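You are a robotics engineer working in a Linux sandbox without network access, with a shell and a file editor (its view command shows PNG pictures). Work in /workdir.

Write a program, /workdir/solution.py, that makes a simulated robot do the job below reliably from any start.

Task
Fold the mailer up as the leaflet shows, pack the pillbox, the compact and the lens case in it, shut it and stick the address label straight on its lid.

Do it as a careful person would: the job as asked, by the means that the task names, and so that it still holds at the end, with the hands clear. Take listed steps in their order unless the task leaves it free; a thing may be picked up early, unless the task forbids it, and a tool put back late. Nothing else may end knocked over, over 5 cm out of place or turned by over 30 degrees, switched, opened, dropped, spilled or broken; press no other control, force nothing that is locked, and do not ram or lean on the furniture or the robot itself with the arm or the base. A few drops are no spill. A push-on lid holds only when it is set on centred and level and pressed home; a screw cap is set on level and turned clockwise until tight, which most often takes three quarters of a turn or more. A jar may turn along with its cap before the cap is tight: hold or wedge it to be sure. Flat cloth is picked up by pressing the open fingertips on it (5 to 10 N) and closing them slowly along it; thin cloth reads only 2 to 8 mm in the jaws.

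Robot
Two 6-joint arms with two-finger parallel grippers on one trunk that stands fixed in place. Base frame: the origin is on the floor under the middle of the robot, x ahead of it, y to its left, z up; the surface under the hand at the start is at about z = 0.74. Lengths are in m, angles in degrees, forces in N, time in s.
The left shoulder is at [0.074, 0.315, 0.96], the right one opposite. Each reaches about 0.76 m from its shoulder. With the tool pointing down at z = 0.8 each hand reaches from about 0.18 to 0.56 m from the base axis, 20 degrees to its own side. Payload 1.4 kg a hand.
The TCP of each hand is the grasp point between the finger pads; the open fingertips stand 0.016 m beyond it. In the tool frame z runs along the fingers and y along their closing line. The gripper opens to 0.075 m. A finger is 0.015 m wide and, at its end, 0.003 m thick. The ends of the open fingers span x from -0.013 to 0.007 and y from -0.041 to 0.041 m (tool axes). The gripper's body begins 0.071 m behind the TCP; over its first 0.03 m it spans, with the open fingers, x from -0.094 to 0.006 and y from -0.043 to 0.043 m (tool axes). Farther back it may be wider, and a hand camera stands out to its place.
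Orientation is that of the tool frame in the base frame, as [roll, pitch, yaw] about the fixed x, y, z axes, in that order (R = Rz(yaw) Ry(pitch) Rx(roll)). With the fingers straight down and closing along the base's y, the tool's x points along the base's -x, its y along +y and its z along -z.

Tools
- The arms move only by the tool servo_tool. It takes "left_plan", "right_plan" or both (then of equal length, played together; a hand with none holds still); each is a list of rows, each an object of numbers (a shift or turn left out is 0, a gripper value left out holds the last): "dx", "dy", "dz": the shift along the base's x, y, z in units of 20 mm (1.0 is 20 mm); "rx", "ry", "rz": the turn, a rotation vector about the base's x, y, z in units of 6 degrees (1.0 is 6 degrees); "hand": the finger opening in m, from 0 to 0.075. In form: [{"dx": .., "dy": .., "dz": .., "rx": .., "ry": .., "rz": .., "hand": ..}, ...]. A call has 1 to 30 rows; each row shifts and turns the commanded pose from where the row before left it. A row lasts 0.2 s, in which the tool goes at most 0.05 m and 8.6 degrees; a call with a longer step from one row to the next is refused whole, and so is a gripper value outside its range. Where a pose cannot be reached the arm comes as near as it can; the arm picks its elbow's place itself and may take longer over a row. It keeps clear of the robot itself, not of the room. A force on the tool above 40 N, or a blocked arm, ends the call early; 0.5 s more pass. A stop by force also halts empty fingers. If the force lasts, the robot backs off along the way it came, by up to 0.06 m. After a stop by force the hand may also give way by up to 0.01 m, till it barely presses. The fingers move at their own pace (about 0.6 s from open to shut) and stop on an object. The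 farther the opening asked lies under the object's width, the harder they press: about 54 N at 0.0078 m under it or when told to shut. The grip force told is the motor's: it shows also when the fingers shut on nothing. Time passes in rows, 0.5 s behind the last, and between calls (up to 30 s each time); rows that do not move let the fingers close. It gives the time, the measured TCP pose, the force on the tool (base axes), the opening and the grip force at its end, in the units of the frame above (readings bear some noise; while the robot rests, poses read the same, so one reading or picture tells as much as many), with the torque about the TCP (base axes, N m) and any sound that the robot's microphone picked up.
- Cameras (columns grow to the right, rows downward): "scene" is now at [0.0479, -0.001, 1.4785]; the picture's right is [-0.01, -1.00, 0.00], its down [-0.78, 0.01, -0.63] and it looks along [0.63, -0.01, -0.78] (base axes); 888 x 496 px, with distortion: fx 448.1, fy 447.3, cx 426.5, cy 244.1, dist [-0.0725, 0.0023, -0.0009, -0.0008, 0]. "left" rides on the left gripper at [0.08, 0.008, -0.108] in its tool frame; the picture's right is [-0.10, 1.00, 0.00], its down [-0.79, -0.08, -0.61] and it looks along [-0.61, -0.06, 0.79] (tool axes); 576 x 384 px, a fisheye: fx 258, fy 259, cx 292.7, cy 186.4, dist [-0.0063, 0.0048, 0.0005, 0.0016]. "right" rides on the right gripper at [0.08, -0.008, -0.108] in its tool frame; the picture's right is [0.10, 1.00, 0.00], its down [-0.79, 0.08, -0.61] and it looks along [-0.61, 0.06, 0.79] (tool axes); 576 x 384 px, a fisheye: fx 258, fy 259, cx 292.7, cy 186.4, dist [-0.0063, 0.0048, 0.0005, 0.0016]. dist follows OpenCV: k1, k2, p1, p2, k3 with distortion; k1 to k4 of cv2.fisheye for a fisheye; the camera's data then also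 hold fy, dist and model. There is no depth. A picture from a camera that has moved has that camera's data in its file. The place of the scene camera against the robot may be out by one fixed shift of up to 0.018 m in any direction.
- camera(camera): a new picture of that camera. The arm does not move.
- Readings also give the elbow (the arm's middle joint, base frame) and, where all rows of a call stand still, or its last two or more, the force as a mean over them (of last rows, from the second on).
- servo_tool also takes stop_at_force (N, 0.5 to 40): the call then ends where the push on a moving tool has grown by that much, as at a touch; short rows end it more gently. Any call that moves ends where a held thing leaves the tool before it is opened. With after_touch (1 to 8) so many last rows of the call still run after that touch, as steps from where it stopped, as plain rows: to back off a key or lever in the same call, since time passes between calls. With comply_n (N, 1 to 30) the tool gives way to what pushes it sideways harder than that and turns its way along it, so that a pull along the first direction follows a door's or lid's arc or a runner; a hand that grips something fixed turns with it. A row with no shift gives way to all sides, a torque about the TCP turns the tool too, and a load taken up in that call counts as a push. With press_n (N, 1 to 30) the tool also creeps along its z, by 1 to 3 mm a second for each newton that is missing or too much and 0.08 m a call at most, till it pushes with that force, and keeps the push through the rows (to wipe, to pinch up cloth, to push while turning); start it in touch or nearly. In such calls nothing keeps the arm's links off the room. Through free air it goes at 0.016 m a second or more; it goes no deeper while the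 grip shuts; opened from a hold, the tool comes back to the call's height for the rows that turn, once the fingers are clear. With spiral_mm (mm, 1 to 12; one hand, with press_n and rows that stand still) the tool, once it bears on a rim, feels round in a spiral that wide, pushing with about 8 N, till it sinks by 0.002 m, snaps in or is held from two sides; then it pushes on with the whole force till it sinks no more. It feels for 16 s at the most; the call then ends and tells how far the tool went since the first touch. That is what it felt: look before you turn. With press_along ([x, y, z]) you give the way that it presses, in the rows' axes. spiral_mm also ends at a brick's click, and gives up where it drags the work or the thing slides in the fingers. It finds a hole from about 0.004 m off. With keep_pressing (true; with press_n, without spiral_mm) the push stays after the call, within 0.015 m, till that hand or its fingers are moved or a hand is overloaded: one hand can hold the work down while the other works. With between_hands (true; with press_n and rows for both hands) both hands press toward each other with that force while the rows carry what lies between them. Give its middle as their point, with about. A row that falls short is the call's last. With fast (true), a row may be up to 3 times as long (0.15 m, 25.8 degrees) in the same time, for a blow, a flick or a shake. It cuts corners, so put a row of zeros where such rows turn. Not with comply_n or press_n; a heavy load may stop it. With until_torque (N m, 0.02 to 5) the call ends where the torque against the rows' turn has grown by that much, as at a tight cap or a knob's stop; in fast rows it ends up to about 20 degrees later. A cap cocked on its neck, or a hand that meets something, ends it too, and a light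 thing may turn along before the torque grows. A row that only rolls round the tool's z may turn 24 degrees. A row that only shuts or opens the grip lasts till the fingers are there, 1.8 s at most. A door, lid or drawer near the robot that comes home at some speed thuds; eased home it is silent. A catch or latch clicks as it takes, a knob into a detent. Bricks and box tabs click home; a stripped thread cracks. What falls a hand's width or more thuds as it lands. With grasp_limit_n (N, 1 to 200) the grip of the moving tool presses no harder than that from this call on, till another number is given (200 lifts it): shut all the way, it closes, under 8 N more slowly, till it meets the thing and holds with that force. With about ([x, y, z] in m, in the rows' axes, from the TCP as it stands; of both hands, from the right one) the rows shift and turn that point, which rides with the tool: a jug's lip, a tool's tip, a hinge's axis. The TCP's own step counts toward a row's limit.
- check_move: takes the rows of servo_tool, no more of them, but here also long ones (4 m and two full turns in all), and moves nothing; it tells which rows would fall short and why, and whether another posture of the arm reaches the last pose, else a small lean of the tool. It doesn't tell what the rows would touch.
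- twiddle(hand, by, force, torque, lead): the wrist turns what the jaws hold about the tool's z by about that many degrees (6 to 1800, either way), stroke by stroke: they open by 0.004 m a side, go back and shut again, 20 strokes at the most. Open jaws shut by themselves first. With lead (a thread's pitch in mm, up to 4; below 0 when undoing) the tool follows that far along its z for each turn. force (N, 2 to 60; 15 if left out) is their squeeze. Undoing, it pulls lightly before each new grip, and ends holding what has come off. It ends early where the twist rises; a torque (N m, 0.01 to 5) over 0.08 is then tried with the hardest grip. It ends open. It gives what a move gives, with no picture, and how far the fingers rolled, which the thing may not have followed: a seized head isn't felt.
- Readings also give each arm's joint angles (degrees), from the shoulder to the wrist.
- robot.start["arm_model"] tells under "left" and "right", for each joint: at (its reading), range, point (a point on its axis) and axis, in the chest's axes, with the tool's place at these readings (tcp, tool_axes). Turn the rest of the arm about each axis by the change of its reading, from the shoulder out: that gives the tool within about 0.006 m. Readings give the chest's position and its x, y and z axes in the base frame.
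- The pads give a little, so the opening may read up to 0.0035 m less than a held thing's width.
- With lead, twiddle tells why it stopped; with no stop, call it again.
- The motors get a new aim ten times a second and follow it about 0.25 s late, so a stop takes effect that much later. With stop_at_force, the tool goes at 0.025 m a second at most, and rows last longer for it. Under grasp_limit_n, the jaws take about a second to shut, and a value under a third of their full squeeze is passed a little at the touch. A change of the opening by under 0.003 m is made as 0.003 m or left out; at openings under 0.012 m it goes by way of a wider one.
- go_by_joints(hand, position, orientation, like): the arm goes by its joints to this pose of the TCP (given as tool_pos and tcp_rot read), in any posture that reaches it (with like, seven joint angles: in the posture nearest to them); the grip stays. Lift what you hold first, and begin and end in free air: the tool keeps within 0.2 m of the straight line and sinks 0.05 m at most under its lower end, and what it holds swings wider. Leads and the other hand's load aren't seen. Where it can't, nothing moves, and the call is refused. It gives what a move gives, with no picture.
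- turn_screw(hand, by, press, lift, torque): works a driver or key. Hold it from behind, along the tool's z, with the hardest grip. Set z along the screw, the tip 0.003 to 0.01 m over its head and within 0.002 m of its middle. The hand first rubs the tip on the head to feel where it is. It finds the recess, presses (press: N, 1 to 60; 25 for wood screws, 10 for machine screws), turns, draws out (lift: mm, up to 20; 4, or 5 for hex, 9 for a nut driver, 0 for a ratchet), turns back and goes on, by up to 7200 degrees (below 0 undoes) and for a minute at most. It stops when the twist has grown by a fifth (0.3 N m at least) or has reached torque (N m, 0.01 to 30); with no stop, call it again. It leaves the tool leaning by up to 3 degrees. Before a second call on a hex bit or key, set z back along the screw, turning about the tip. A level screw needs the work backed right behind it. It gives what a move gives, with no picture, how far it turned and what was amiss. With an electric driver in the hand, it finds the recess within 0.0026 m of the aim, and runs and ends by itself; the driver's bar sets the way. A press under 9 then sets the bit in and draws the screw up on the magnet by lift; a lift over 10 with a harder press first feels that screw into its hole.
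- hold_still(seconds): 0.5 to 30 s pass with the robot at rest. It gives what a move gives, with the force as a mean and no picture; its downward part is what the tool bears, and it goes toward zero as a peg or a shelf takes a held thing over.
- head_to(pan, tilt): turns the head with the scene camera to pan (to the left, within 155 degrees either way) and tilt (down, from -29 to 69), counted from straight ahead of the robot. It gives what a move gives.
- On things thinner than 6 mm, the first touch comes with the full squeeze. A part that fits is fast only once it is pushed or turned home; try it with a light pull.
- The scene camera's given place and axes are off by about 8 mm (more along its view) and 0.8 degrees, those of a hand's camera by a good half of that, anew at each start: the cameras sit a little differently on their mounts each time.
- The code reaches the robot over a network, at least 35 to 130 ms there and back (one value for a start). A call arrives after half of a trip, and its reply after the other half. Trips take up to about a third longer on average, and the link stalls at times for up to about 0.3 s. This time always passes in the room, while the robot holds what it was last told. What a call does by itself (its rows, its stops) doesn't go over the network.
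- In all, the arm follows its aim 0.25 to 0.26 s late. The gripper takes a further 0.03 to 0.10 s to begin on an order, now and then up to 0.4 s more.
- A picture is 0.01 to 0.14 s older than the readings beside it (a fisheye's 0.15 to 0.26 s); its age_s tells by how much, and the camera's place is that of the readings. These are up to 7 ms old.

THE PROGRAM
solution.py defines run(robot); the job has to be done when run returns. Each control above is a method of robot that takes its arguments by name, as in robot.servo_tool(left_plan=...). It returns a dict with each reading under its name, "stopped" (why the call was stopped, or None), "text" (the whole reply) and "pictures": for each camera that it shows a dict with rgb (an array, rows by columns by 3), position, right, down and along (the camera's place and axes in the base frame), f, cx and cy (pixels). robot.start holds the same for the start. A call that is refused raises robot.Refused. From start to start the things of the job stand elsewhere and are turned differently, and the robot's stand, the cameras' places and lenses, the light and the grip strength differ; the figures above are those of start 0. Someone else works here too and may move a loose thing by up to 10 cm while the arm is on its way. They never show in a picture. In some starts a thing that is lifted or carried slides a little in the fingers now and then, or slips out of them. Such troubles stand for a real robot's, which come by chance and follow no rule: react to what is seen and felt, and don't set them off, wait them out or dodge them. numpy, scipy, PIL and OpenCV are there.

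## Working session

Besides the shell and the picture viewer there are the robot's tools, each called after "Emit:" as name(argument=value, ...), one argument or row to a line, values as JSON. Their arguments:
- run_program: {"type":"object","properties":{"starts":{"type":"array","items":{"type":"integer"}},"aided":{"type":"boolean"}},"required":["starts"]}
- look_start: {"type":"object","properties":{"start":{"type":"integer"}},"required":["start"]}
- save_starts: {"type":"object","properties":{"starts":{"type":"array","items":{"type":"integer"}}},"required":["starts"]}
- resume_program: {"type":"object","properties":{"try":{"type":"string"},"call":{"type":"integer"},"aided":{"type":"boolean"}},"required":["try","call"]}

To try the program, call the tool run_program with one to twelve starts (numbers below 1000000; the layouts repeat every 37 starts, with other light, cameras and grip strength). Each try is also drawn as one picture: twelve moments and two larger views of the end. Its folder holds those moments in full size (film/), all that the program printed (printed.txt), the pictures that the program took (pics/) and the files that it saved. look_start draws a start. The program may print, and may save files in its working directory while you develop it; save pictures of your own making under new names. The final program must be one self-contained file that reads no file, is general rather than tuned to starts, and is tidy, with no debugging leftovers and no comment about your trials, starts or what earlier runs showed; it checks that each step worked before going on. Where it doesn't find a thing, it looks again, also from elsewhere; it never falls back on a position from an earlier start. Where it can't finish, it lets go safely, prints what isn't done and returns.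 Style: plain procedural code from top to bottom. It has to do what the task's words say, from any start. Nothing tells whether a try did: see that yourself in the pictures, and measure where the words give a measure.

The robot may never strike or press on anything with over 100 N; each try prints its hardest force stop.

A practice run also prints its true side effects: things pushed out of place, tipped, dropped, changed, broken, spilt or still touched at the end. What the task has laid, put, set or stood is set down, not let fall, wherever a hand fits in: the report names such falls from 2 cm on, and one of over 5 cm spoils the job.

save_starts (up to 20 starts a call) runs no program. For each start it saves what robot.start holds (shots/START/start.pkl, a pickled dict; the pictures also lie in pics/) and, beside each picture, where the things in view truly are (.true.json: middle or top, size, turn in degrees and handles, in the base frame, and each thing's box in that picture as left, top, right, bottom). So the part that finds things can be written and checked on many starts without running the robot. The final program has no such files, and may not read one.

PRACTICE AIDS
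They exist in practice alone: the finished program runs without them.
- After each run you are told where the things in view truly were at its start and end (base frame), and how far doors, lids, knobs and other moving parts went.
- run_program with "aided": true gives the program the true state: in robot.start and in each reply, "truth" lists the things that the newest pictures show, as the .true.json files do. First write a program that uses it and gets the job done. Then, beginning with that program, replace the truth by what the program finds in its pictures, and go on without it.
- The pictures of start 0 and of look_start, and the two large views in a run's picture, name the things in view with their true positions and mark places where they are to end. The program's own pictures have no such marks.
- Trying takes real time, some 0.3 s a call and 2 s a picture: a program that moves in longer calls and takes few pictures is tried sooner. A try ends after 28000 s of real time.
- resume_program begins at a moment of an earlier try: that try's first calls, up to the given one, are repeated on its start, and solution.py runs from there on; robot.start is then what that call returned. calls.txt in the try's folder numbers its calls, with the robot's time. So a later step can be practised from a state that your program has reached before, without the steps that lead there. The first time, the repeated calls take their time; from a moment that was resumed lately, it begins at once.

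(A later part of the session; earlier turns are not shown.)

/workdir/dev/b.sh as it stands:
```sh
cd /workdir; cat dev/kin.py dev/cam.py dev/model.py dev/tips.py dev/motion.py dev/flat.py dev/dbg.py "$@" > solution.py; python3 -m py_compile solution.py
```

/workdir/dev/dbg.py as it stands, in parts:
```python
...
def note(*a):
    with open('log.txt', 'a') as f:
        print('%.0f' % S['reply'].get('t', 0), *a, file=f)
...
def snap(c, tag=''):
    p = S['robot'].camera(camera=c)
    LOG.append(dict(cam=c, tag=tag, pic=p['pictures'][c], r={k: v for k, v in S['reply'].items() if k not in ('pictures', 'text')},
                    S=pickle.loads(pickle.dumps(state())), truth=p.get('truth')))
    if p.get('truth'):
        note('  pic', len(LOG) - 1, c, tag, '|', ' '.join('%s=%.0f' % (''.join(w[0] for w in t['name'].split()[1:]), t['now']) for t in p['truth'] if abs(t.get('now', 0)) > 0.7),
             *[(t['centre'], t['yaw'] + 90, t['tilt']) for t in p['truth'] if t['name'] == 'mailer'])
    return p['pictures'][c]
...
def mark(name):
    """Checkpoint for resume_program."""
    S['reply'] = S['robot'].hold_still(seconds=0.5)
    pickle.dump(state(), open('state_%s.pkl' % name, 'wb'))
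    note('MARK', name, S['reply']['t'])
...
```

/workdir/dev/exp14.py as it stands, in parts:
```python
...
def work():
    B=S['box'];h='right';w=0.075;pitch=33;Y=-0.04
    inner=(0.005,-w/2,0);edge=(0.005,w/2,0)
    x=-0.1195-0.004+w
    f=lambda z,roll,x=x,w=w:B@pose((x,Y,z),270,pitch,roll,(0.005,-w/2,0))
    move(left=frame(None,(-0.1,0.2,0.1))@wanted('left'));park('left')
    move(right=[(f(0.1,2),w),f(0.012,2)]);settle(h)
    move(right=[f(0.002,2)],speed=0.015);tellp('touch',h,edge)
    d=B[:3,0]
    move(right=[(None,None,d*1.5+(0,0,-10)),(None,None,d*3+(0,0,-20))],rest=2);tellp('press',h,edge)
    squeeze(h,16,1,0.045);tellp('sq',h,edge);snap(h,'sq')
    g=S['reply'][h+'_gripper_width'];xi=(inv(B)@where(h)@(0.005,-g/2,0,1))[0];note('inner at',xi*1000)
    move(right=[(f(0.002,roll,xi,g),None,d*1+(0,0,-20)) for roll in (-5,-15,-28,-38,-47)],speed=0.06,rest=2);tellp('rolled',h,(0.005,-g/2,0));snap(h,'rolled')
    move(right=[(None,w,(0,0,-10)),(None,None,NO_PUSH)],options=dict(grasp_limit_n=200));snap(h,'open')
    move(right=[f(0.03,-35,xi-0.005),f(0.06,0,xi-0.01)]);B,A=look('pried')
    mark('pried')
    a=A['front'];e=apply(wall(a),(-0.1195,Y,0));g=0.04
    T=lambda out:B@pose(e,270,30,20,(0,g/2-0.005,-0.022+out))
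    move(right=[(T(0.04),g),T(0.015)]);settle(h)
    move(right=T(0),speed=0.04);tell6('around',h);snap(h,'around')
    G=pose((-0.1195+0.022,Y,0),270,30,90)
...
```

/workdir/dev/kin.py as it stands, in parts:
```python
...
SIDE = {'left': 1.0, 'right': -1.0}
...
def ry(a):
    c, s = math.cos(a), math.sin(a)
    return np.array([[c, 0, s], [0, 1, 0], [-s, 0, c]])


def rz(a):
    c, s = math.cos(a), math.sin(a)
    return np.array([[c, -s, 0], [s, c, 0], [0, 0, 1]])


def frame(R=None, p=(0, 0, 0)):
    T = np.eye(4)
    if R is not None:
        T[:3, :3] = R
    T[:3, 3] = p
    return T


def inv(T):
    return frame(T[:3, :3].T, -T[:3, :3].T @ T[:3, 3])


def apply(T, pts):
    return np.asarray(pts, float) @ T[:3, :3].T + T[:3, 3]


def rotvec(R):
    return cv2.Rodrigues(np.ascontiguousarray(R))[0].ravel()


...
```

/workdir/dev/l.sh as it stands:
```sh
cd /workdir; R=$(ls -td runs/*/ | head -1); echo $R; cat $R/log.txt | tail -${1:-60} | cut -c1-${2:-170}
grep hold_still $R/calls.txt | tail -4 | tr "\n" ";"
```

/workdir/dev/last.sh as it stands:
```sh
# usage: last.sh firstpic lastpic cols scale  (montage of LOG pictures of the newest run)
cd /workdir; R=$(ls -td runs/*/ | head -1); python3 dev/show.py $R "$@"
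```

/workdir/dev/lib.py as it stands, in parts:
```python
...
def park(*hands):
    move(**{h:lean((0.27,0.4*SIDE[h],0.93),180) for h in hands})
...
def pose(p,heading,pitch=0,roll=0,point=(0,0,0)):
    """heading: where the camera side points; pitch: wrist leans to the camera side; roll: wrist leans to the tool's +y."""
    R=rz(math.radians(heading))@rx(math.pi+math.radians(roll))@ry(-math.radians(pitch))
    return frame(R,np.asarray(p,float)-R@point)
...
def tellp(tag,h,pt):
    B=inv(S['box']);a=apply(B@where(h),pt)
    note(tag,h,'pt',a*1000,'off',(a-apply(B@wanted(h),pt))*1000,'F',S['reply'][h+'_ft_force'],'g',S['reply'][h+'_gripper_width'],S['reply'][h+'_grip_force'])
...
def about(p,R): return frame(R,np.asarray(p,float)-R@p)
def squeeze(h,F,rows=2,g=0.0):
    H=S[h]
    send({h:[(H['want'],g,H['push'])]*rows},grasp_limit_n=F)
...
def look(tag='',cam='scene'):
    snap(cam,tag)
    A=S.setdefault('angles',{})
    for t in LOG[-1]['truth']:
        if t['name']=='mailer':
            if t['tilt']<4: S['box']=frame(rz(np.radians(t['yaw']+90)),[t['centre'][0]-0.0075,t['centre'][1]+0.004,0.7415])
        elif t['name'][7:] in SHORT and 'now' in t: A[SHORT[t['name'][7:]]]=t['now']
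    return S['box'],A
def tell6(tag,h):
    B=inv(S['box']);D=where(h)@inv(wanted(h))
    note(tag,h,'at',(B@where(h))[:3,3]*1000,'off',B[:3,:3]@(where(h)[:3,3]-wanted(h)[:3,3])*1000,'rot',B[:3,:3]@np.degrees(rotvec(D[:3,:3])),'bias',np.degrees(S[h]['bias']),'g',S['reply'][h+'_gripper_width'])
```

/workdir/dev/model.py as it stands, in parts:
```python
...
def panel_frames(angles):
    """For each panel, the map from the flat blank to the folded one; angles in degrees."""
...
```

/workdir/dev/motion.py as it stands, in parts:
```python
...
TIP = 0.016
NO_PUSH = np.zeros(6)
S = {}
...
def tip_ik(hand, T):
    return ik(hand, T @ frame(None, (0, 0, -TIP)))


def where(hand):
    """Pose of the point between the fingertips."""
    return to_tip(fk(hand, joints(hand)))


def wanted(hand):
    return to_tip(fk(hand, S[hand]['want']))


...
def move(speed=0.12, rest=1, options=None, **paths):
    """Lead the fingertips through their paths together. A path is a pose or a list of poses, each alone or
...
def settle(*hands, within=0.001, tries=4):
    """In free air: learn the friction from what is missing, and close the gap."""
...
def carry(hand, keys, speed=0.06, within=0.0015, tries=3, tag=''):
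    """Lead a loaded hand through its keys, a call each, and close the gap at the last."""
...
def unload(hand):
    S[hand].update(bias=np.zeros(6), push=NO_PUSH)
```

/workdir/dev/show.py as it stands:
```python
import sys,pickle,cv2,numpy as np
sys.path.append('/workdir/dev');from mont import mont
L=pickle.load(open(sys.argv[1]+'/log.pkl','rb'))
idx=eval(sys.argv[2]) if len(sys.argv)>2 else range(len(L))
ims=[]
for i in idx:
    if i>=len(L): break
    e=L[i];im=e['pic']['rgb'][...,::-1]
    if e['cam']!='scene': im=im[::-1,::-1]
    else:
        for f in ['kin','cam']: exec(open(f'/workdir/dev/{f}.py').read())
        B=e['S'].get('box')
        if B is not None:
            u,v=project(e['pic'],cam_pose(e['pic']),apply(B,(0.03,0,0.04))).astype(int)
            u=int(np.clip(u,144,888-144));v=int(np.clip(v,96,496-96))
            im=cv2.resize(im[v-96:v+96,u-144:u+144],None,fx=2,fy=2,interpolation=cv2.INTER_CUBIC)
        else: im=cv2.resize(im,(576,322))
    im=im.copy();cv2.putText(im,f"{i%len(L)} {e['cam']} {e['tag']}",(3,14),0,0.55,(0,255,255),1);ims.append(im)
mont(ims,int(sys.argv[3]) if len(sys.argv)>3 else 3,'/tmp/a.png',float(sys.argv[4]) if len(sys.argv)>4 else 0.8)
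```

Emit:
resume_program(
  try="021_start0",
  call=75,
  aided=true,
)

```text
start 0: the program ran to its end; ended at 136 s after 11 calls; force stops 0; side effects: lp box is still touched; lp box front is still touched; picture: runs/026_start0/film.png
truly, at the start (base frame, m): mailer middle [0.463, 0.016, 0.741], turned -89.0 degrees; pillbox middle [0.403, 0.433, 0.759], turned 62.0 degrees; mailer inside top [0.467, 0.016, 0.743], turned -89.0 degrees; compact middle [0.474, 0.395, 0.758], turned 62.0 degrees; lens case middle [0.544, 0.357, 0.758], turned 62.0 degrees; address label middle [0.436, -0.342, 0.815], turned -82.0 degrees; label feeder middle [0.474, -0.336, 0.777], turned -82.0 degrees; mailer right inner wall middle [0.466, -0.173, 0.741], turned to 0.0 degrees (shut 90.0, open 0.0); mailer right wall top middle [0.465, -0.139, 0.741], turned to 0.0 degrees (shut 90.0, open 0.0); mailer right front ear middle [0.378, -0.095, 0.741], turned to -0.0 degrees (shut 90.0, open 0.0); lost property board middle [0.478, 0.392, 0.745], turned 62.0 degrees; mailer right outer wall middle [0.465, -0.104, 0.741], turned to -0.0 degrees (shut 90.0, open 0.0)
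truly, at the end (base frame, m): mailer middle [0.452, 0.007, 0.741], turned -89.0 degrees; pillbox middle [0.403, 0.433, 0.759], turned 62.0 degrees; mailer inside top [0.456, 0.007, 0.743], turned -89.0 degrees; compact middle [0.474, 0.395, 0.758], turned 62.0 degrees; lens case middle [0.544, 0.357, 0.758], turned 62.0 degrees; address label middle [0.436, -0.342, 0.815], turned -82.0 degrees; mailer front wall middle [0.365, 0.005, 0.741], turned to -0.0 degrees (shut 90.0, open 0.0); mailer right front ear middle [0.367, -0.104, 0.742], turned to 0.0 degrees (shut 90.0, open 0.0); mailer right outer wall middle [0.454, -0.113, 0.742], turned to 0.0 degrees (shut 90.0, open 0.0); mailer right wall top middle [0.454, -0.148, 0.742], turned to -0.0 degrees (shut 90.0, open 0.0); mailer left front ear middle [0.364, 0.115, 0.742], turned to 0.0 degrees (shut 90.0, open 0.0); mailer right inner wall middle [0.455, -0.183, 0.742], turned to -0.0 degrees (shut 90.0, open 0.0); mailer back wall middle [0.541, 0.008, 0.742], turned to 0.0 degrees (shut 90.0, open 0.0); mailer right back ear middle [0.54, -0.102, 0.742], turned to 0.0 degrees (shut 90.0, open 0.0); mailer left outer wall middle [0.451, 0.127, 0.742], turned to 0.0 degrees (shut 90.0, open 0.0); mailer left wall top middle [0.45, 0.161, 0.742], turned to -0.0 degrees (shut 90.0, open 0.0)
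truly, parts that move: mailer right inner wall turns from 90 (shut) to 0 (open) degrees: 0 at the start, 0 to 0 on the way, -0 at the end; mailer right wall top turns from 90 (shut) to 0 (open) degrees: 0 at the start, 0 to 0 on the way, -0 at the end; mailer right front ear turns from 90 (shut) to 0 (open) degrees: -0 at the start, -0 to -0 on the way, 0 at the end; mailer right outer wall turns from 90 (shut) to 0 (open) degrees: -0 at the start, -0 to -0 on the way, 0 at the end; mailer front wall turns from 90 (shut) to 0 (open) degrees: 0 at the start, 0 to 0 on the way, -0 at the end; mailer left outer wall turns from 90 (shut) to 0 (open) degrees: 0 at the start, 0 to 0 on the way, 0 at the end; mailer back wall turns from 90 (shut) to 0 (open) degrees: 0 at the start, 0 to 0 on the way, 0 at the end; mailer left front ear turns from 90 (shut) to 0 (open) degrees: 0 at the start, 0 to 0 on the way, 0 at the end
```

```bash
cd /workdir; sh dev/l.sh 70; sh dev/last.sh "range(0,25)" 6 0.45
```

```text
runs/026_start0/
129 touch right pt [-124.4  -40.4   -0.1] off [-1.  -0.4  0.5] F [-0.4, -1.4, 5.8] g 0.075 0.1
131 press right pt [-125.   -43.6   -2.6] off [-1.5 -3.6 -2. ] F [-4.2, -2.4, 25.2] g 0.075 0.1
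136 sq right pt [-124.9  -43.7   -2.8] off [-1.4 -3.7 -2.2] F [-5.6, -3.0, 25.2] g 0.0683 10.5
136   pic 0 right sq |  ([0.452, 0.007, 0.741], 1.0, 0)
136 inner at -53.26607981116842
136 FAILED a place is out of the right hand's reach[ 25.8  81.5  32.3  96.4 -48.5 -64.8][372.1 -26.5 770.3]
41 69.2 s hold_still;75 112.3 s hold_still;
```

```bash
cd /workdir; cat > dev/t14.py <<'E'
exec(open('/workdir/dev/geo.py').read())
lay=pickle.load(open('dev/lay.pkl','rb'))
for i in list(range(37))+[-1]:
    if i>=0: m=lay[i]['mailer']
    else: m=dict(centre=[0.446,0.011],yaw=-89)
    B=frame(rz(np.radians(m['yaw']+90)),m['centre'][:2]+[0.7415]);out=[]
    for pitch in (20,30,38,44):
      best=(0,)
      for h,s in SIDE.items():
          for Y in (-0.04,0.04):
            r=0
            while r<60 and tip_ik(h,B@pose((-0.052,Y,0),180-90*s,pitch,s*r,(0,s*0.034,0)))[1]>np.radians(8): r+=1
            best=max(best,(r,h[0],Y))
      out.append(best)
    if out[1][0]<50: print(i,m['centre'][:2],m['yaw']+90,out)
E
python3 dev/t14.py; sed -i 's/pitch=33/pitch=38/; s/-38,-47)/-36,-43)/' dev/exp14.py; sh dev/b.sh dev/lib.py dev/exp14.py
```

```text
0 [0.463, 0.016] 1.0 [(34, 'l', 0.04), (39, 'l', 0.04), (44, 'l', 0.04), (49, 'l', -0.04)]
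3 [0.438, 0.052] -7.0 [(40, 'r', -0.04), (48, 'r', -0.04), (56, 'r', -0.04), (60, 'r', -0.04)]
4 [0.459, -0.221] 27.0 [(31, 'r', 0.04), (25, 'l', 0.04), (60, 'l', 0.04), (60, 'l', 0.04)]
6 [0.439, 0.063] -6.0 [(38, 'r', -0.04), (47, 'r', -0.04), (55, 'r', -0.04), (60, 'r', -0.04)]
13 [0.473, 0.079] 3.0 [(35, 'l', 0.04), (39, 'l', 0.04), (44, 'l', -0.04), (48, 'l', -0.04)]
17 [0.438, 0.067] -4.0 [(37, 'l', 0.04), (45, 'r', -0.04), (52, 'r', -0.04), (59, 'r', -0.04)]
29 [0.418, -0.019] 1.0 [(40, 'r', -0.04), (47, 'l', 0.04), (52, 'l', 0.04), (59, 'l', -0.04)]
31 [0.465, 0.058] -7.0 [(34, 'r', -0.04), (43, 'r', -0.04), (51, 'r', -0.04), (57, 'r', -0.04)]
34 [0.459, -0.034] -2.0 [(36, 'r', -0.04), (41, 'r', -0.04), (46, 'r', 0.04), (51, 'r', 0.04)]
-1 [0.446, 0.011] 1 [(37, 'l', 0.04), (42, 'l', 0.04), (47, 'l', -0.04), (52, 'l', -0.04)]
```

Emit:
resume_program(
  try="021_start0",
  call=75,
  aided=true,
)

```text
start 0: the program ran to its end; ended at 194 s after 59 calls; force stops 0; side effects: lp box front is still touched; picture: runs/027_start0/film.png
truly, at the start (base frame, m): mailer middle [0.463, 0.016, 0.741], turned -89.0 degrees; pillbox middle [0.403, 0.433, 0.759], turned 62.0 degrees; mailer inside top [0.467, 0.016, 0.743], turned -89.0 degrees; compact middle [0.474, 0.395, 0.758], turned 62.0 degrees; lens case middle [0.544, 0.357, 0.758], turned 62.0 degrees; address label middle [0.436, -0.342, 0.815], turned -82.0 degrees; label feeder middle [0.474, -0.336, 0.777], turned -82.0 degrees; mailer right inner wall middle [0.466, -0.173, 0.741], turned to 0.0 degrees (shut 90.0, open 0.0); mailer right wall top middle [0.465, -0.139, 0.741], turned to 0.0 degrees (shut 90.0, open 0.0); mailer right front ear middle [0.378, -0.095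, 0.741], turned to -0.0 degrees (shut 90.0, open 0.0); lost property board middle [0.478, 0.392, 0.745], turned 62.0 degrees; mailer right outer wall middle [0.465, -0.104, 0.741], turned to -0.0 degrees (shut 90.0, open 0.0)
truly, at the end (base frame, m): mailer middle [0.554, -0.005, 0.822], turned -89.0 degrees; pillbox middle [0.403, 0.433, 0.759], turned 62.0 degrees; mailer inside top [0.559, -0.005, 0.82], turned -89.0 degrees; compact middle [0.474, 0.395, 0.758], turned 62.0 degrees; lens case middle [0.544, 0.357, 0.758], turned 62.0 degrees; address label middle [0.436, -0.342, 0.815], turned -82.0 degrees; mailer front wall middle [0.507, 0.0, 0.886], turned to 49.0 degrees (shut 90.0, open 0.0); mailer right front ear middle [0.508, -0.109, 0.895], turned to 0.0 degrees (shut 90.0, open 0.0); mailer right outer wall middle [0.556, -0.124, 0.833], turned to 0.4 degrees (shut 90.0, open 0.0); mailer left inner wall middle [0.553, 0.184, 0.806], turned to 0.5 degrees (shut 90.0, open 0.0); mailer left front ear middle [0.505, 0.11, 0.875], turned to 0.0 degrees (shut 90.0, open 0.0); mailer right wall top middle [0.557, -0.159, 0.836], turned to -0.0 degrees (shut 90.0, open 0.0); mailer left wall top middle [0.553, 0.149, 0.808], turned to 1.1 degrees (shut 90.0, open 0.0); mailer right inner wall middle [0.557, -0.193, 0.839], turned to -0.0 degrees (shut 90.0, open 0.0); lost property board middle [0.478, 0.392, 0.745], turned 62.0 degrees; mailer left outer wall middle [0.553, 0.115, 0.811], turned to 0.6 degrees (shut 90.0, open 0.0)
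truly, parts that move: mailer right inner wall turns from 90 (shut) to 0 (open) degrees: 0 at the start, 0 to 0 on the way, -0 at the end; mailer right wall top turns from 90 (shut) to 0 (open) degrees: 0 at the start, 0 to 0 on the way, -0 at the end; mailer right front ear turns from 90 (shut) to 0 (open) degrees: -0 at the start, -0 to -0 on the way, 0 at the end; mailer right outer wall turns from 90 (shut) to 0 (open) degrees: -0 at the start, -0 to 0.7 on the way, 0.4 at the end; mailer front wall turns from 90 (shut) to 0 (open) degrees: 0 at the start, 0 to 90.2 on the way, 49 at the end; mailer left outer wall turns from 90 (shut) to 0 (open) degrees: 0 at the start, 0 to 2.6 on the way, 0.6 at the end; mailer back wall turns from 90 (shut) to 0 (open) degrees: 0 at the start, -1.3 to 12.1 on the way, 12.1 at the end; mailer left front ear turns from 90 (shut) to 0 (open) degrees: 0 at the start, -1.6 to 0 on the way, 0 at the end
```

```bash
cd /workdir; sh dev/l.sh 70; sh dev/last.sh "range(0,25)" 6 0.45
```

```text
runs/027_start0/
129 touch right pt [-124.3  -39.2    0.2] off [-0.9  0.8  0.9] F [0.5, -1.1, 5.8] g 0.075 0.1
131 press right pt [-125.1  -42.7   -2.7] off [-1.7 -2.7 -2.1] F [-4.6, -2.9, 24.6] g 0.075 0.1
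136 sq right pt [-125.6  -42.5   -2.8] off [-2.2 -2.5 -2.2] F [-5.5, -4.4, 25.6] g 0.068 10.9
136   pic 0 right sq |  ([0.452, 0.006, 0.742], 1.0, 0)
136 inner at -54.15554932963215
140 rolled right pt [-54.6 -41.4  -2.6] off [-0.4 -1.4 -4.6] F [-12.2, -1.5, 22.0] g 0.059 14.3
140   pic 1 right rolled | fw=43 ([0.454, 0.007, 0.741], 1.0, 0)
142   pic 2 right open | fw=16 ([0.454, 0.007, 0.742], 1.0, 0)
144   pic 3 scene pried | fw=16 ([0.451, 0.005, 0.742], 1.0, 0)
146 MARK pried 145.7
153 around right at [-99.3 -34.    9.3] off [-3.  -5.   4.3] rot [-0.3  0.5 -0.2] bias [0. 0. 0. 0. 0. 0.] g 0.04
153   pic 4 right around | fw=16 ([0.451, 0.005, 0.742], 1.0, 0)
155 shut right at [-63.8 -26.6  49.4] off [ 8.1 13.4 11.4] rot [ 2.6 -2.3  1. ] bias [0. 0. 0. 0. 0. 0.] g 0.0025
155   pic 5 right shut | fw=62 bw=2 low=2 ([0.467, 0.009, 0.746], 0.0, 2)
155   pic 6 scene held | fw=62 bw=2 low=2 ([0.467, 0.009, 0.746], 0.0, 2)
155 grasp [-110.8  -31.7    2.7]
157 up right at [-66.1 -25.5  55.5] off [-0.2  6.2  2. ] rot [ 1.4 -0.3  0.6] bias [0. 0. 0. 0. 0. 0.] g 0.0025
159 up right at [-55.4 -27.5  56.9] off [-0.8  4.2  2.6] rot [ 1.1 -0.1  0. ] bias [-0.2  0.1 -0.2  0.9  0.7 -0.1] g 0.0025
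159   pic 7 scene up | fw=90 lfe=-2 low=3 lwt=1 ([0.471, 0.012, 0.748], 0.0, 4)
166 moved right at [-123.6  -39.9   54. ] off [2.8 4.8 3.6] rot [ 0.9 -0.6  0. ] bias [0. 0. 0. 0. 0. 0.] g 0.0025
166   pic 8 scene moved | fw=66 low=2 lwt=1 ([0.422, -0.004, 0.748], -2.0, 4)
166 grasp [-132.9  -39.9  -39.7]
168 MARK held 167.7
179 hold left at [91.7 49.9  1.7] off [-0.3 -0.1 -0.3] rot [-0.5 -0.1  0.1] bias [0. 0. 0. 0. 0. 0.] g 0.0
181 lift 5 right at [-117.4  -40.9   70.7] off [ 1.1 -1.   1.6] rot [ 0.1 -0.3 -0.3] bias [0. 0. 0. 0. 0. 0.] g 0.0025
181   pic 9 scene lift 5 66 | llw=3 fw=64 lbe=3 l=4 bw=3 low=1 ([0.422, -0.004, 0.758], -2.0, 8)
182 lift 20 right at [-104.8  -39.9  107. ] off [ 3.  -0.1  4.8] rot [ 0.5 -1.  -0.5] bias [ 0.1  0.3 -0.1  0.1 -0.1 -0. ] g 0.0025
182   pic 10 scene lift 20 55 | llw=3 fw=54 lbe=1 l=13 bw=8 low=1 lwt=1 ([0.427, -0.003, 0.78], -2.0, 21)
184 lift 40 right at [-79.  -39.  147.6] off [3.5 0.8 6.6] rot [ 0.4 -1.2 -0.6] bias [ 0.2  0.8 -0.3  0.5 -0.4 -0.1] g 0.0025
184   pic 11 scene lift 40 40 | llw=3 fw=44 lbe=1 l=25 bw=11 low=1 lwt=1 ([0.44, -0.003, 0.806], -2.0, 36)
186 lift 60 right at [-49.  -41.4 175.9] off [-1.5 -1.6  6.2] rot [ 0.5  0.1 -0.2] bias [ 0.1  1.4 -0.3  0.8 -0.9 -0.4] g 0.0025
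186   pic 12 scene lift 60 24 | llw=3 fw=39 lbe=1 bw=11 l=37 low=1 lwt=1 ([0.456, -0.004, 0.825], -1.0, 48)
187 lift 76 right at [-21.  -42.  195.6] off [-5.2 -2.1 12.5] rot [ 0.4  0.5 -0.2] bias [ 0.3  1.5 -0.2  0.3 -0.6 -0.5] g 0.0025
187   pic 13 scene lift 76 10 | llw=3 lbe=1 fw=30 bw=12 l=47 low=1 lwt=1 ([0.472, -0.004, 0.84], -1.0, 59)
192   pic 14 scene no holder | fw=46 lwt=1 ([0.512, -0.004, 0.826], 1.0, 40)
194 lift 88 right at [ 40.  -40.6 164.7] off [ 27.2  -0.7 -24.7] rot [-1.8 -5.9  1.5] bias [ 0.4  1.5  0.3 -1.2 -0.3 -0.7] g 0.0025
194   pic 15 scene lift 88 2 | fw=49 lwt=1 ([0.554, -0.005, 0.821], 1.0, 37)
194 FAILED a place is out of the right hand's reach[ 25.9  60.5  21.7  86.6 -29.1 -59.7][496.1 -26.9 931.8]
41 69.2 s hold_still;75 112.3 s hold_still;93 145.7 s hold_still;113 167.7 s hold_still;
```

```bash
cd /workdir; sed -i "s/if t\['tilt'\]<4:/if t['tilt']<7:/" dev/lib.py; cat > dev/exp15.py <<'E'
FROM='021_start0/state_drag'
def floor_at(th): return about((0.0565,0,0),ry(np.radians(th)))
def wall(a): return panel_frames({'front':a})['front']
def work():
    B=S['box'];h='right';w=0.075;pitch=38;Y=-0.04
    inner=(0.005,-w/2,0);edge=(0.005,w/2,0)
    x=-0.1195-0.003+w
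    f=lambda z,roll,x=x,w=w:B@pose((x,Y,z),270,pitch,roll,(0.005,-w/2,0))
    move(left=frame(None,(-0.1,0.2,0.1))@wanted('left'));park('left')
    move(right=[(f(0.1,2),w),f(0.012,2)]);settle(h)
    move(right=[f(0.002,2)],speed=0.015);tellp('touch',h,edge)
    d=B[:3,0]
    move(right=[(None,None,d*1.5+(0,0,-10)),(None,None,d*3+(0,0,-22))],rest=2);tellp('press',h,edge)
    for stage in range(2):
        squeeze(h,13,1,0.045);tellp('sq',h,edge);snap(h,'sq')
        g=S['reply'][h+'_gripper_width'];xi=(inv(B)@where(h)@(0.005,-g/2,0,1))[0];note('inner at',xi*1000)
        move(right=[(f(0.002,roll,xi,g),None,d*1+(0,0,-22)) for roll in (-5,-15,-28,-36,-43)],speed=0.06,rest=2);tellp('rolled',h,(0.005,-g/2,0));snap(h,'rolled')
        move(right=[(f(0.002,-43,xi),w,d*1.5+(0,0,-12))],options=dict(grasp_limit_n=200))
        move(right=[f(0.002,roll,xi+0.002) for roll in (-28,-15)]+[(f(0.002,0,xi+0.002),None,d*2+(0,0,-22 if stage==0 else -3))],speed=0.12);tellp('back',h,inner);B1,A=look('back',h)
    B=B1
    mark('pried')
    a=A['front'];D=0.063*math.sin(math.radians(a))-0.002;keys=[]
    for al in np.linspace(a,90,7):
        e=apply(wall(al),(-0.1195,Y,0));t=math.radians(al);g=D/math.tan(t)+0.003/math.sin(t)
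        keys.append((B@pose(e+(-0.0015,0,0),270,pitch,0,(0.005,g/2,0))@frame(None,(0,0,0))  ,g if al<89 else 0.0,(0,0,-2.5,*(0.2*B[:3,1]))))
        keys[-1]=(frame(None,(0,0,-D))@keys[-1][0],)+keys[-1][1:]
    move(right=keys,speed=0.05,rest=2);tell6('shut',h);snap(h,'shut')
    B,A=look('held')
    G=inv(wall(A['front']))@inv(B)@where(h);note('grasp',G[:3,3]*1000,np.degrees(rotvec(G[:3,:3]@pose((0,0,0),270,pitch,90)[:3,:3].T)))
    G=pose((G[0,3],G[1,3],0),270,pitch,90)
    def key(B,th,al,f=0,m=0,down=0):
        t=np.radians(th);T=B@floor_at(th)@wall(al)@G
        F=B[:3,:3]@(f*math.sin(t),0,f*math.cos(t))
        M=B[:3,1]*m+np.cross(apply(B@floor_at(th),(-0.0565,-0.02,0))-apply(T,(0,0,-TIP)),F)
        return (T,None,np.r_[F+(0,0,-down),M])
    B2=frame(None,(0.41,0,0.7415))
    unload(h)
    move(right=[key(B,0,68),key(B2,0,68)],speed=0.08);settle(h);tell6('moved',h);B,A=look('moved')
    G1=inv(wall(A['front']))@inv(B)@where(h);note('grasp',G1[:3,3]*1000)
    S['G']=G
    mark('held')
    hold=lambda z:B@pose((0.092,0.05,z),80,42,0)
    move(left=[(hold(0.08),0.0),hold(0.012)]);settle('left')
    move(left=[hold(0.002),(None,None,(0,0,-18))],speed=0.03);tell6('hold','left')
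    for th,al,f,m in ((5,66,1,0),(20,55,2.5,-0.12),(40,40,3.5,-0.19),(60,24,3.8,-0.2),(76,10,4,-0.2)):
        carry(h,[key(B,th,al,f,m)],tries=0,tag='lift %d'%th);look('lift %d %d'%(th,al))
    move(right=key(B,76,10,4,-0.2,6),speed=0.06)
    move(left=[(None,None,NO_PUSH),B@pose((0.10,0.09,0.05),80,42,0),B@pose((0.10,0.28,0.12),100,30,0)]);look('no holder')
    for th,al in ((88,2),(98,-5),(108,-12)):
        carry(h,[key(B,th,al,4,-0.2,6)],tries=2*(th>100),tag='lift %d'%th);look('lift %d %d'%(th,al))
    unload(h)
    move(right=[key(B,88,4),key(B,60,25),key(B,30,50),key(B,0,75)],speed=0.08);tell6('down',h);look('down')
    carry(h,[key(B,0,a,-2.5,0.22) for a in (85,98,110)],tag='over');look('over')
    unload(h)
    move(right=[key(B,0,88),(None,0.03)],rest=3);look('open')
    move(right=frame(None,(0,0,0.08))@wanted(h));look('end')
    mark('walls')
E
sh dev/b.sh dev/lib.py dev/exp15.py
```

```text
(no output)
```

Emit:
resume_program(
  try="021_start0",
  call=75,
  aided=true,
)

```text
start 0: the program ran to its end; ended at 214 s after 70 calls; force stops 0; side effects: lp box front is still touched; picture: runs/028_start0/film.png
truly, at the start (base frame, m): mailer middle [0.463, 0.016, 0.741], turned -89.0 degrees; pillbox middle [0.403, 0.433, 0.759], turned 62.0 degrees; mailer inside top [0.467, 0.016, 0.743], turned -89.0 degrees; compact middle [0.474, 0.395, 0.758], turned 62.0 degrees; lens case middle [0.544, 0.357, 0.758], turned 62.0 degrees; address label middle [0.436, -0.342, 0.815], turned -82.0 degrees; label feeder middle [0.474, -0.336, 0.777], turned -82.0 degrees; mailer right inner wall middle [0.466, -0.173, 0.741], turned to 0.0 degrees (shut 90.0, open 0.0); mailer right wall top middle [0.465, -0.139, 0.741], turned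 to 0.0 degrees (shut 90.0, open 0.0); mailer right front ear middle [0.378, -0.095, 0.741], turned to -0.0 degrees (shut 90.0, open 0.0); lost property board middle [0.478, 0.392, 0.745], turned 62.0 degrees; mailer right outer wall middle [0.465, -0.104, 0.741], turned to -0.0 degrees (shut 90.0, open 0.0)
truly, at the end (base frame, m): mailer middle [0.438, -0.003, 0.769], turned -91.0 degrees; pillbox middle [0.403, 0.433, 0.759], turned 62.0 degrees; mailer inside top [0.442, -0.003, 0.768], turned -91.0 degrees; compact middle [0.474, 0.395, 0.758], turned 62.0 degrees; lens case middle [0.544, 0.357, 0.758], turned 62.0 degrees; address label middle [0.436, -0.342, 0.815], turned -82.0 degrees; mailer front wall middle [0.384, -0.002, 0.826], turned to 53.8 degrees (shut 90.0, open 0.0); mailer right front ear middle [0.381, -0.112, 0.825], turned to 0.0 degrees (shut 90.0, open 0.0); mailer right outer wall middle [0.435, -0.123, 0.769], turned to 0.3 degrees (shut 90.0, open 0.0); mailer left front ear middle [0.386, 0.108, 0.825], turned to 0.0 degrees (shut 90.0, open 0.0); mailer right wall top middle [0.435, -0.158, 0.769], turned to -0.0 degrees (shut 90.0, open 0.0); mailer left inner wall middle [0.442, 0.186, 0.769], turned to -0.0 degrees (shut 90.0, open 0.0); lost property board middle [0.478, 0.392, 0.745], turned 62.0 degrees; mailer right inner wall middle [0.434, -0.192, 0.769], turned to -0.0 degrees (shut 90.0, open 0.0); mailer left wall top middle [0.441, 0.152, 0.769], turned to -0.0 degrees (shut 90.0, open 0.0); mailer back wall middle [0.519, -0.005, 0.743], turned to 30.7 degrees (shut 90.0, open 0.0)
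truly, parts that move: mailer right inner wall turns from 90 (shut) to 0 (open) degrees: 0 at the start, 0 to 0 on the way, -0 at the end; mailer right wall top turns from 90 (shut) to 0 (open) degrees: 0 at the start, 0 to 0 on the way, -0 at the end; mailer right front ear turns from 90 (shut) to 0 (open) degrees: -0 at the start, -0 to -0 on the way, 0 at the end; mailer right outer wall turns from 90 (shut) to 0 (open) degrees: -0 at the start, -0 to 0.5 on the way, 0.3 at the end; mailer front wall turns from 90 (shut) to 0 (open) degrees: 0 at the start, 0 to 108 on the way, 53.8 at the end; mailer left outer wall turns from 90 (shut) to 0 (open) degrees: 0 at the start, 0 to 2 on the way, 0.4 at the end; mailer back wall turns from 90 (shut) to 0 (open) degrees: 0 at the start, 0 to 76.4 on the way, 30.7 at the end; mailer left front ear turns from 90 (shut) to 0 (open) degrees: 0 at the start, 0 to 0 on the way, 0 at the end
```

```bash
cd /workdir; sh dev/l.sh 70; sh dev/last.sh "range(0,25)" 6 0.45
```

```text
runs/028_start0/
127 touch right pt [-122.2  -39.3    0.2] off [0.3 0.7 0.8] F [0.7, -0.3, 4.6] g 0.075 0.0
129 press right pt [-124.1  -43.1   -3.4] off [-1.7 -3.1 -2.8] F [-1.1, -1.8, 24.8] g 0.0747 0.1
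134 sq right pt [-124.9  -42.9   -3.3] off [-2.4 -2.9 -2.7] F [-2.7, -1.3, 26.5] g 0.0703 9.7
134   pic 0 right sq |  ([0.453, 0.007, 0.742], 1.0, 0)
134 inner at -52.2718608186327
139 rolled right pt [-52.1 -41.6  -3.8] off [ 0.2 -1.6 -5.8] F [-12.0, -1.4, 23.5] g 0.0587 15.2
139   pic 1 right rolled | fw=43 ([0.455, 0.007, 0.741], 1.0, 0)
142 back right pt [-56.9 -48.9  -2.1] off [-6.6 -8.9 -4.1] F [-1.0, -1.6, 18.3] g 0.0742 0.0
142   pic 2 right back | fw=15 ([0.455, 0.007, 0.742], 1.0, 0)
148 sq right pt [-127.4  -50.6   -3.7] off [-0.7 -9.9 -5.7] F [-1.8, -0.8, 15.8] g 0.06 10.1
148   pic 3 right sq | fw=15 ([0.455, 0.006, 0.742], 1.0, 0)
148 inner at -58.54239779955328
152 rolled right pt [-56.4 -47.6  -1.1] off [ 3.6 -7.3 -3.1] F [-10.1, -4.8, 24.3] g 0.0573 12.9
152   pic 4 right rolled | fw=59 ([0.455, 0.006, 0.741], 1.0, 0)
156 back right pt [-48.2 -45.5   3.5] off [ 9.8 -5.3  1.5] F [5.9, 1.7, -2.0] g 0.075 0.1
156   pic 5 right back | fw=26 ([0.456, 0.006, 0.742], 1.0, 0)
157 MARK pried 157.4
160 shut right at [-62.9 -34.3  36.4] off [-6.4  1.7 -3.7] rot [0.2 1.1 0.7] bias [0. 0. 0. 0. 0. 0.] g 0.0025
160   pic 6 right shut | fw=89 bw=1 ([0.451, 0.009, 0.743], 1.0, 1)
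160   pic 7 scene held | fw=89 bw=1 ([0.451, 0.009, 0.743], 1.0, 1)
160 grasp [-92.9 -37.4  -0.8] [-0.7  2.1  0.2]
167 moved right at [-103.5  -46.8   35.2] off [1.  1.8 1.4] rot [ 0.1 -0.1  0.1] bias [0. 0. 0. 0. 0. 0.] g 0.0025
167   pic 8 scene moved | fw=66 bw=1 ([0.419, -0.003, 0.744], -1.0, 2)
167 grasp [-94.1 -37.9   2.2]
168 MARK held 168.5
180 hold left at [87.4 52.3  0.4] off [-4.6  2.3 -1.6] rot [ 0.7  0.6 -0.2] bias [0. 0. 0. 0. 0. 0.] g 0.0
181 lift 5 right at [-68.  -37.8  44.4] off [-0.  -0.4  0.2] rot [ 0.2 -0.3  0.4] bias [0. 0. 0. 0. 0. 0.] g 0.0025
181   pic 9 scene lift 5 66 | fw=64 bw=7 low=1 ([0.418, -0.002, 0.748], -1.0, 7)
182 lift 20 right at [-57.  -37.4  75.9] off [ 2.1 -0.   2.1] rot [ 0.2 -0.9  0.2] bias [ 0.1  0.1 -0.2  0.3  0.3  0.3] g 0.0025
182   pic 10 scene lift 20 55 | fw=51 bw=23 low=2 ([0.422, -0.002, 0.764], -1.0, 23)
184 lift 40 right at [-26.7 -36.7 116.2] off [9.6 0.7 7.8] rot [ 0.4 -2.3 -0.3] bias [ 0.2  0.3 -0.4  0.7  0.1  0.7] g 0.0025
184   pic 11 scene lift 40 40 | fw=31 bw=47 low=2 ([0.436, -0.002, 0.783], -1.0, 47)
186 lift 60 right at [  3.5 -37.1 135. ] off [7.3 0.3 1. ] rot [ 0.3 -1.7 -0.1] bias [ 0.4  0.7 -0.1  1.3 -0.4  1.1] g 0.0025
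186   pic 12 scene lift 60 24 | fw=19 bw=64 low=2 ([0.449, -0.003, 0.793], -1.0, 64)
188 lift 76 right at [ 29.2 -37.  143.7] off [ 2.6  0.4 -2.3] rot [ 0.2 -0.6 -0.2] bias [ 0.6  0.7 -0.2  2.5 -0.7  1.4] g 0.0025
188   pic 13 scene lift 76 10 | fw=10 bw=76 low=2 ([0.461, -0.003, 0.797], -1.0, 77)
193   pic 14 scene no holder | fw=35 bw=49 ([0.479, -0.013, 0.796], -1.0, 53)
194 lift 88 right at [ 59.  -43.3 135. ] off [  6.5  -5.9 -14.3] rot [-2.2 -1.1 -0.4] bias [ 0.6  0.6 -0.6  3.4 -0.9  1.3] g 0.0025
194   pic 15 scene lift 88 2 | fw=33 bw=53 ([0.509, -0.013, 0.795], -1.0, 56)
196 lift 98 right at [ 76.9 -41.5 139.9] off [ 2.8 -4.1 -8.4] rot [-1.8 -0.1 -0.3] bias [ 0.6 -0.3 -1.   4.5 -2.6  1.7] g 0.0025
196   pic 16 scene lift 98 -5 | fw=34 bw=55 ([0.522, -0.011, 0.798], -2.0, 59)
197 lift 108 right at [ 97.4 -39.7 137.1] off [ 2.1 -2.3 -6.6] rot [-0.5 -0.5  0.2] bias [ 0.6 -1.  -0.6  4.4 -3.8  1.7] g 0.0025
198 lift 108 again right at [ 97.8 -39.  141.7] off [ 2.5 -1.6 -2. ] rot [-0.5 -0.1  0.2] bias [ 0.7 -1.1 -1.2  5.  -4.1  2.1] g 0.0025
199 lift 108 again right at [ 95.4 -39.1 139.4] off [ 0.2 -1.7 -4.3] rot [-0.5  0.5  0.2] bias [ 0.8 -1.5 -0.   4.3 -4.5  2.4] g 0.0025
199   pic 17 scene lift 108 -12 | fw=40 bw=51 ([0.54, -0.008, 0.799], -1.0, 57)
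203 down right at [-62.8 -36.1  38.6] off [3.1 1.3 3.5] rot [ 0.3 -0.4 -0.1] bias [0. 0. 0. 0. 0. 0.] g 0.0025
203   pic 18 scene down | fw=71 bw=31 low=1 ([0.423, -0.003, 0.745], -2.0, 3)
204 over right at [-63.4 -39.4  35.5] off [-0.4 -0.8 -0.8] rot [-0.1  0.1 -0.1] bias [0. 0. 0. 0. 0. 0.] g 0.0025
206 over right at [-56.  -39.3  36.1] off [-1.2 -0.9  0.1] rot [-0.   0.6  0. ] bias [ 0.  -0.  -0.1  0.  -0.   0. ] g 0.0025
208 over right at [-48.6 -38.5  34. ] off [-1.2 -0.2 -0.2] rot [-0.1 -0.   0.1] bias [ 0.1 -0.1  0.1 -0.5  0.2  0.1] g 0.0025
208   pic 19 scene over | fw=108 bw=32 ([0.422, -0.003, 0.742], -2.0, 1)
210   pic 20 scene open | fw=58 bw=32 ([0.431, -0.003, 0.747], -1.0, 6)
212   pic 21 scene end | fw=54 bw=31 ([0.438, -0.003, 0.769], -1.0, 28)
214 MARK walls 213.5
75 112.3 s hold_still;97 157.4 s hold_still;107 168.5 s hold_still;145 213.5 s hold_still;
```

```bash
cd /workdir; cat > dev/exp16.py <<'E'
FROM='028_start0/state_held'
def wall(a): return panel_frames({'front':a})['front']
def work():
    h='right';B=S['box'];G=S['G'];r=S['robot']
    def key(al,down=0,m=0): return (B@wall(al)@G,None,np.r_[0,0,-down,B[:3,1]*m+np.cross(apply(B,(-0.0565,-0.02,0))-apply(B@wall(al)@G,(0,0,-TIP)),(0,0,-down))])
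    def wait(t): S['reply']=r.hold_still(seconds=t)
    def free(a):
        unload(h);move(right=[key(a),(None,0.04)],rest=2);look('free')
    free(50)
    for top,t in ((110,0.5),(110,25)):
        move(right=[(None,0.0)],rest=2)
        carry(h,[key(a,2.5,0.22) for a in (80,top)],tag='over',tries=1);look('over');wait(t);tell6('held',h);look('held')
        free(60)
        wait(15);look('later')
    move(right=frame(None,(-0.02,0,0.07))@wanted(h));B,A=look()
    hold=lambda z:B@pose((0.04,0.06,z),90,42,0)
    move(left=[(hold(0.08),0.0),hold(0.012)]);settle('left')
    move(left=[hold(0.002),(None,None,(0,0,-18))],speed=0.03)
    def push(al,f):
        F=wall(al);return (B@pose(apply(F,(-0.0565-0.047,-0.05,-0.0035)),270,35,0,(0.005,0,0)),None,B[:3,:3]@F[:3,2]*f)
    move(right=[(B@pose((-0.125,-0.05,0.1),270,35,0),0.0),B@pose((-0.115,-0.05,0.045),270,35,0)])
    for top in (130,150,165,177):
        move(right=[push(90,2),push(110,4)],speed=0.06)
        carry(h,[push(a,5) for a in np.arange(top,112,-20)[::-1]],tag='push',tries=2);look('push %d'%top)
        unload(h);move(right=[push(a,0) for a in (130,110,90)]+[B@pose((-0.105,-0.05,0.045),270,35,0)]);look('free')
    wait(20);look('later')
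E
sh dev/b.sh dev/lib.py dev/exp16.py
```

```text
(no output)
```

Emit:
resume_program(
  try="028_start0",
  call=107,
  aided=true,
)

```text
start 0: the program ran to its end; ended at 324 s after 67 calls; force stops 0; side effects: lp box is still touched; picture: runs/029_start0/film.png
truly, at the start (base frame, m): mailer middle [0.463, 0.016, 0.741], turned -89.0 degrees; pillbox middle [0.403, 0.433, 0.759], turned 62.0 degrees; mailer inside top [0.467, 0.016, 0.743], turned -89.0 degrees; compact middle [0.474, 0.395, 0.758], turned 62.0 degrees; lens case middle [0.544, 0.357, 0.758], turned 62.0 degrees; address label middle [0.436, -0.342, 0.815], turned -82.0 degrees; label feeder middle [0.474, -0.336, 0.777], turned -82.0 degrees; mailer right inner wall middle [0.466, -0.173, 0.741], turned to 0.0 degrees (shut 90.0, open 0.0); mailer right wall top middle [0.465, -0.139, 0.741], turned to 0.0 degrees (shut 90.0, open 0.0); mailer right front ear middle [0.378, -0.095, 0.741], turned to -0.0 degrees (shut 90.0, open 0.0); lost property board middle [0.478, 0.392, 0.745], turned 62.0 degrees; mailer right outer wall middle [0.465, -0.104, 0.741], turned to -0.0 degrees (shut 90.0, open 0.0)
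truly, at the end (base frame, m): mailer middle [0.412, -0.002, 0.741], turned -90.0 degrees; mailer inside top [0.416, -0.002, 0.743], turned -90.0 degrees; compact middle [0.474, 0.395, 0.758], turned 62.0 degrees; lens case middle [0.544, 0.357, 0.758], turned 62.0 degrees; address label middle [0.436, -0.342, 0.815], turned -82.0 degrees; mailer left back ear middle [0.499, 0.108, 0.742], turned to 0.3 degrees (shut 90.0, open 0.0); mailer left outer wall middle [0.412, 0.118, 0.742], turned to 0.0 degrees (shut 90.0, open 0.0); mailer right front ear middle [0.341, -0.108, 0.772], turned to -34.9 degrees (shut 90.0, open 0.0); mailer front wall middle [0.356, -0.002, 0.773], turned to 90.4 degrees (shut 90.0, open 0.0); mailer back wall middle [0.5, -0.002, 0.741], turned to 0.0 degrees (shut 90.0, open 0.0); mailer left wall top middle [0.412, 0.153, 0.742], turned to -0.0 degrees (shut 90.0, open 0.0); mailer left front ear middle [0.341, 0.103, 0.772], turned to -35.0 degrees (shut 90.0, open 0.0); mailer left inner wall middle [0.412, 0.187, 0.742], turned to -0.0 degrees (shut 90.0, open 0.0); mailer right outer wall middle [0.412, -0.122, 0.742], turned to 0.0 degrees (shut 90.0, open 0.0); mailer left lid wing middle [0.587, 0.098, 0.742], turned to 0.2 degrees (shut 90.0, open 0.0); mailer lid middle [0.586, -0.002, 0.742], turned to -0.0 degrees (shut 90.0, open 0.0)
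truly, parts that move: mailer right inner wall turns from 90 (shut) to 0 (open) degrees: 0 at the start, 0 to 0 on the way, -0 at the end; mailer right wall top turns from 90 (shut) to 0 (open) degrees: 0 at the start, 0 to 0 on the way, -0 at the end; mailer right front ear turns from 90 (shut) to 0 (open) degrees: -0 at the start, -73.5 to -0 on the way, -34.9 at the end; mailer right outer wall turns from 90 (shut) to 0 (open) degrees: -0 at the start, -0 to 0.8 on the way, 0 at the end; mailer front wall turns from 90 (shut) to 0 (open) degrees: 0 at the start, 0 to 159.9 on the way, 90.4 at the end; mailer left outer wall turns from 90 (shut) to 0 (open) degrees: 0 at the start, 0 to 0.4 on the way, 0 at the end; mailer back wall turns from 90 (shut) to 0 (open) degrees: 0 at the start, 0 to 1.7 on the way, 0 at the end; mailer left front ear turns from 90 (shut) to 0 (open) degrees: 0 at the start, -73.5 to 0 on the way, -35 at the end
```

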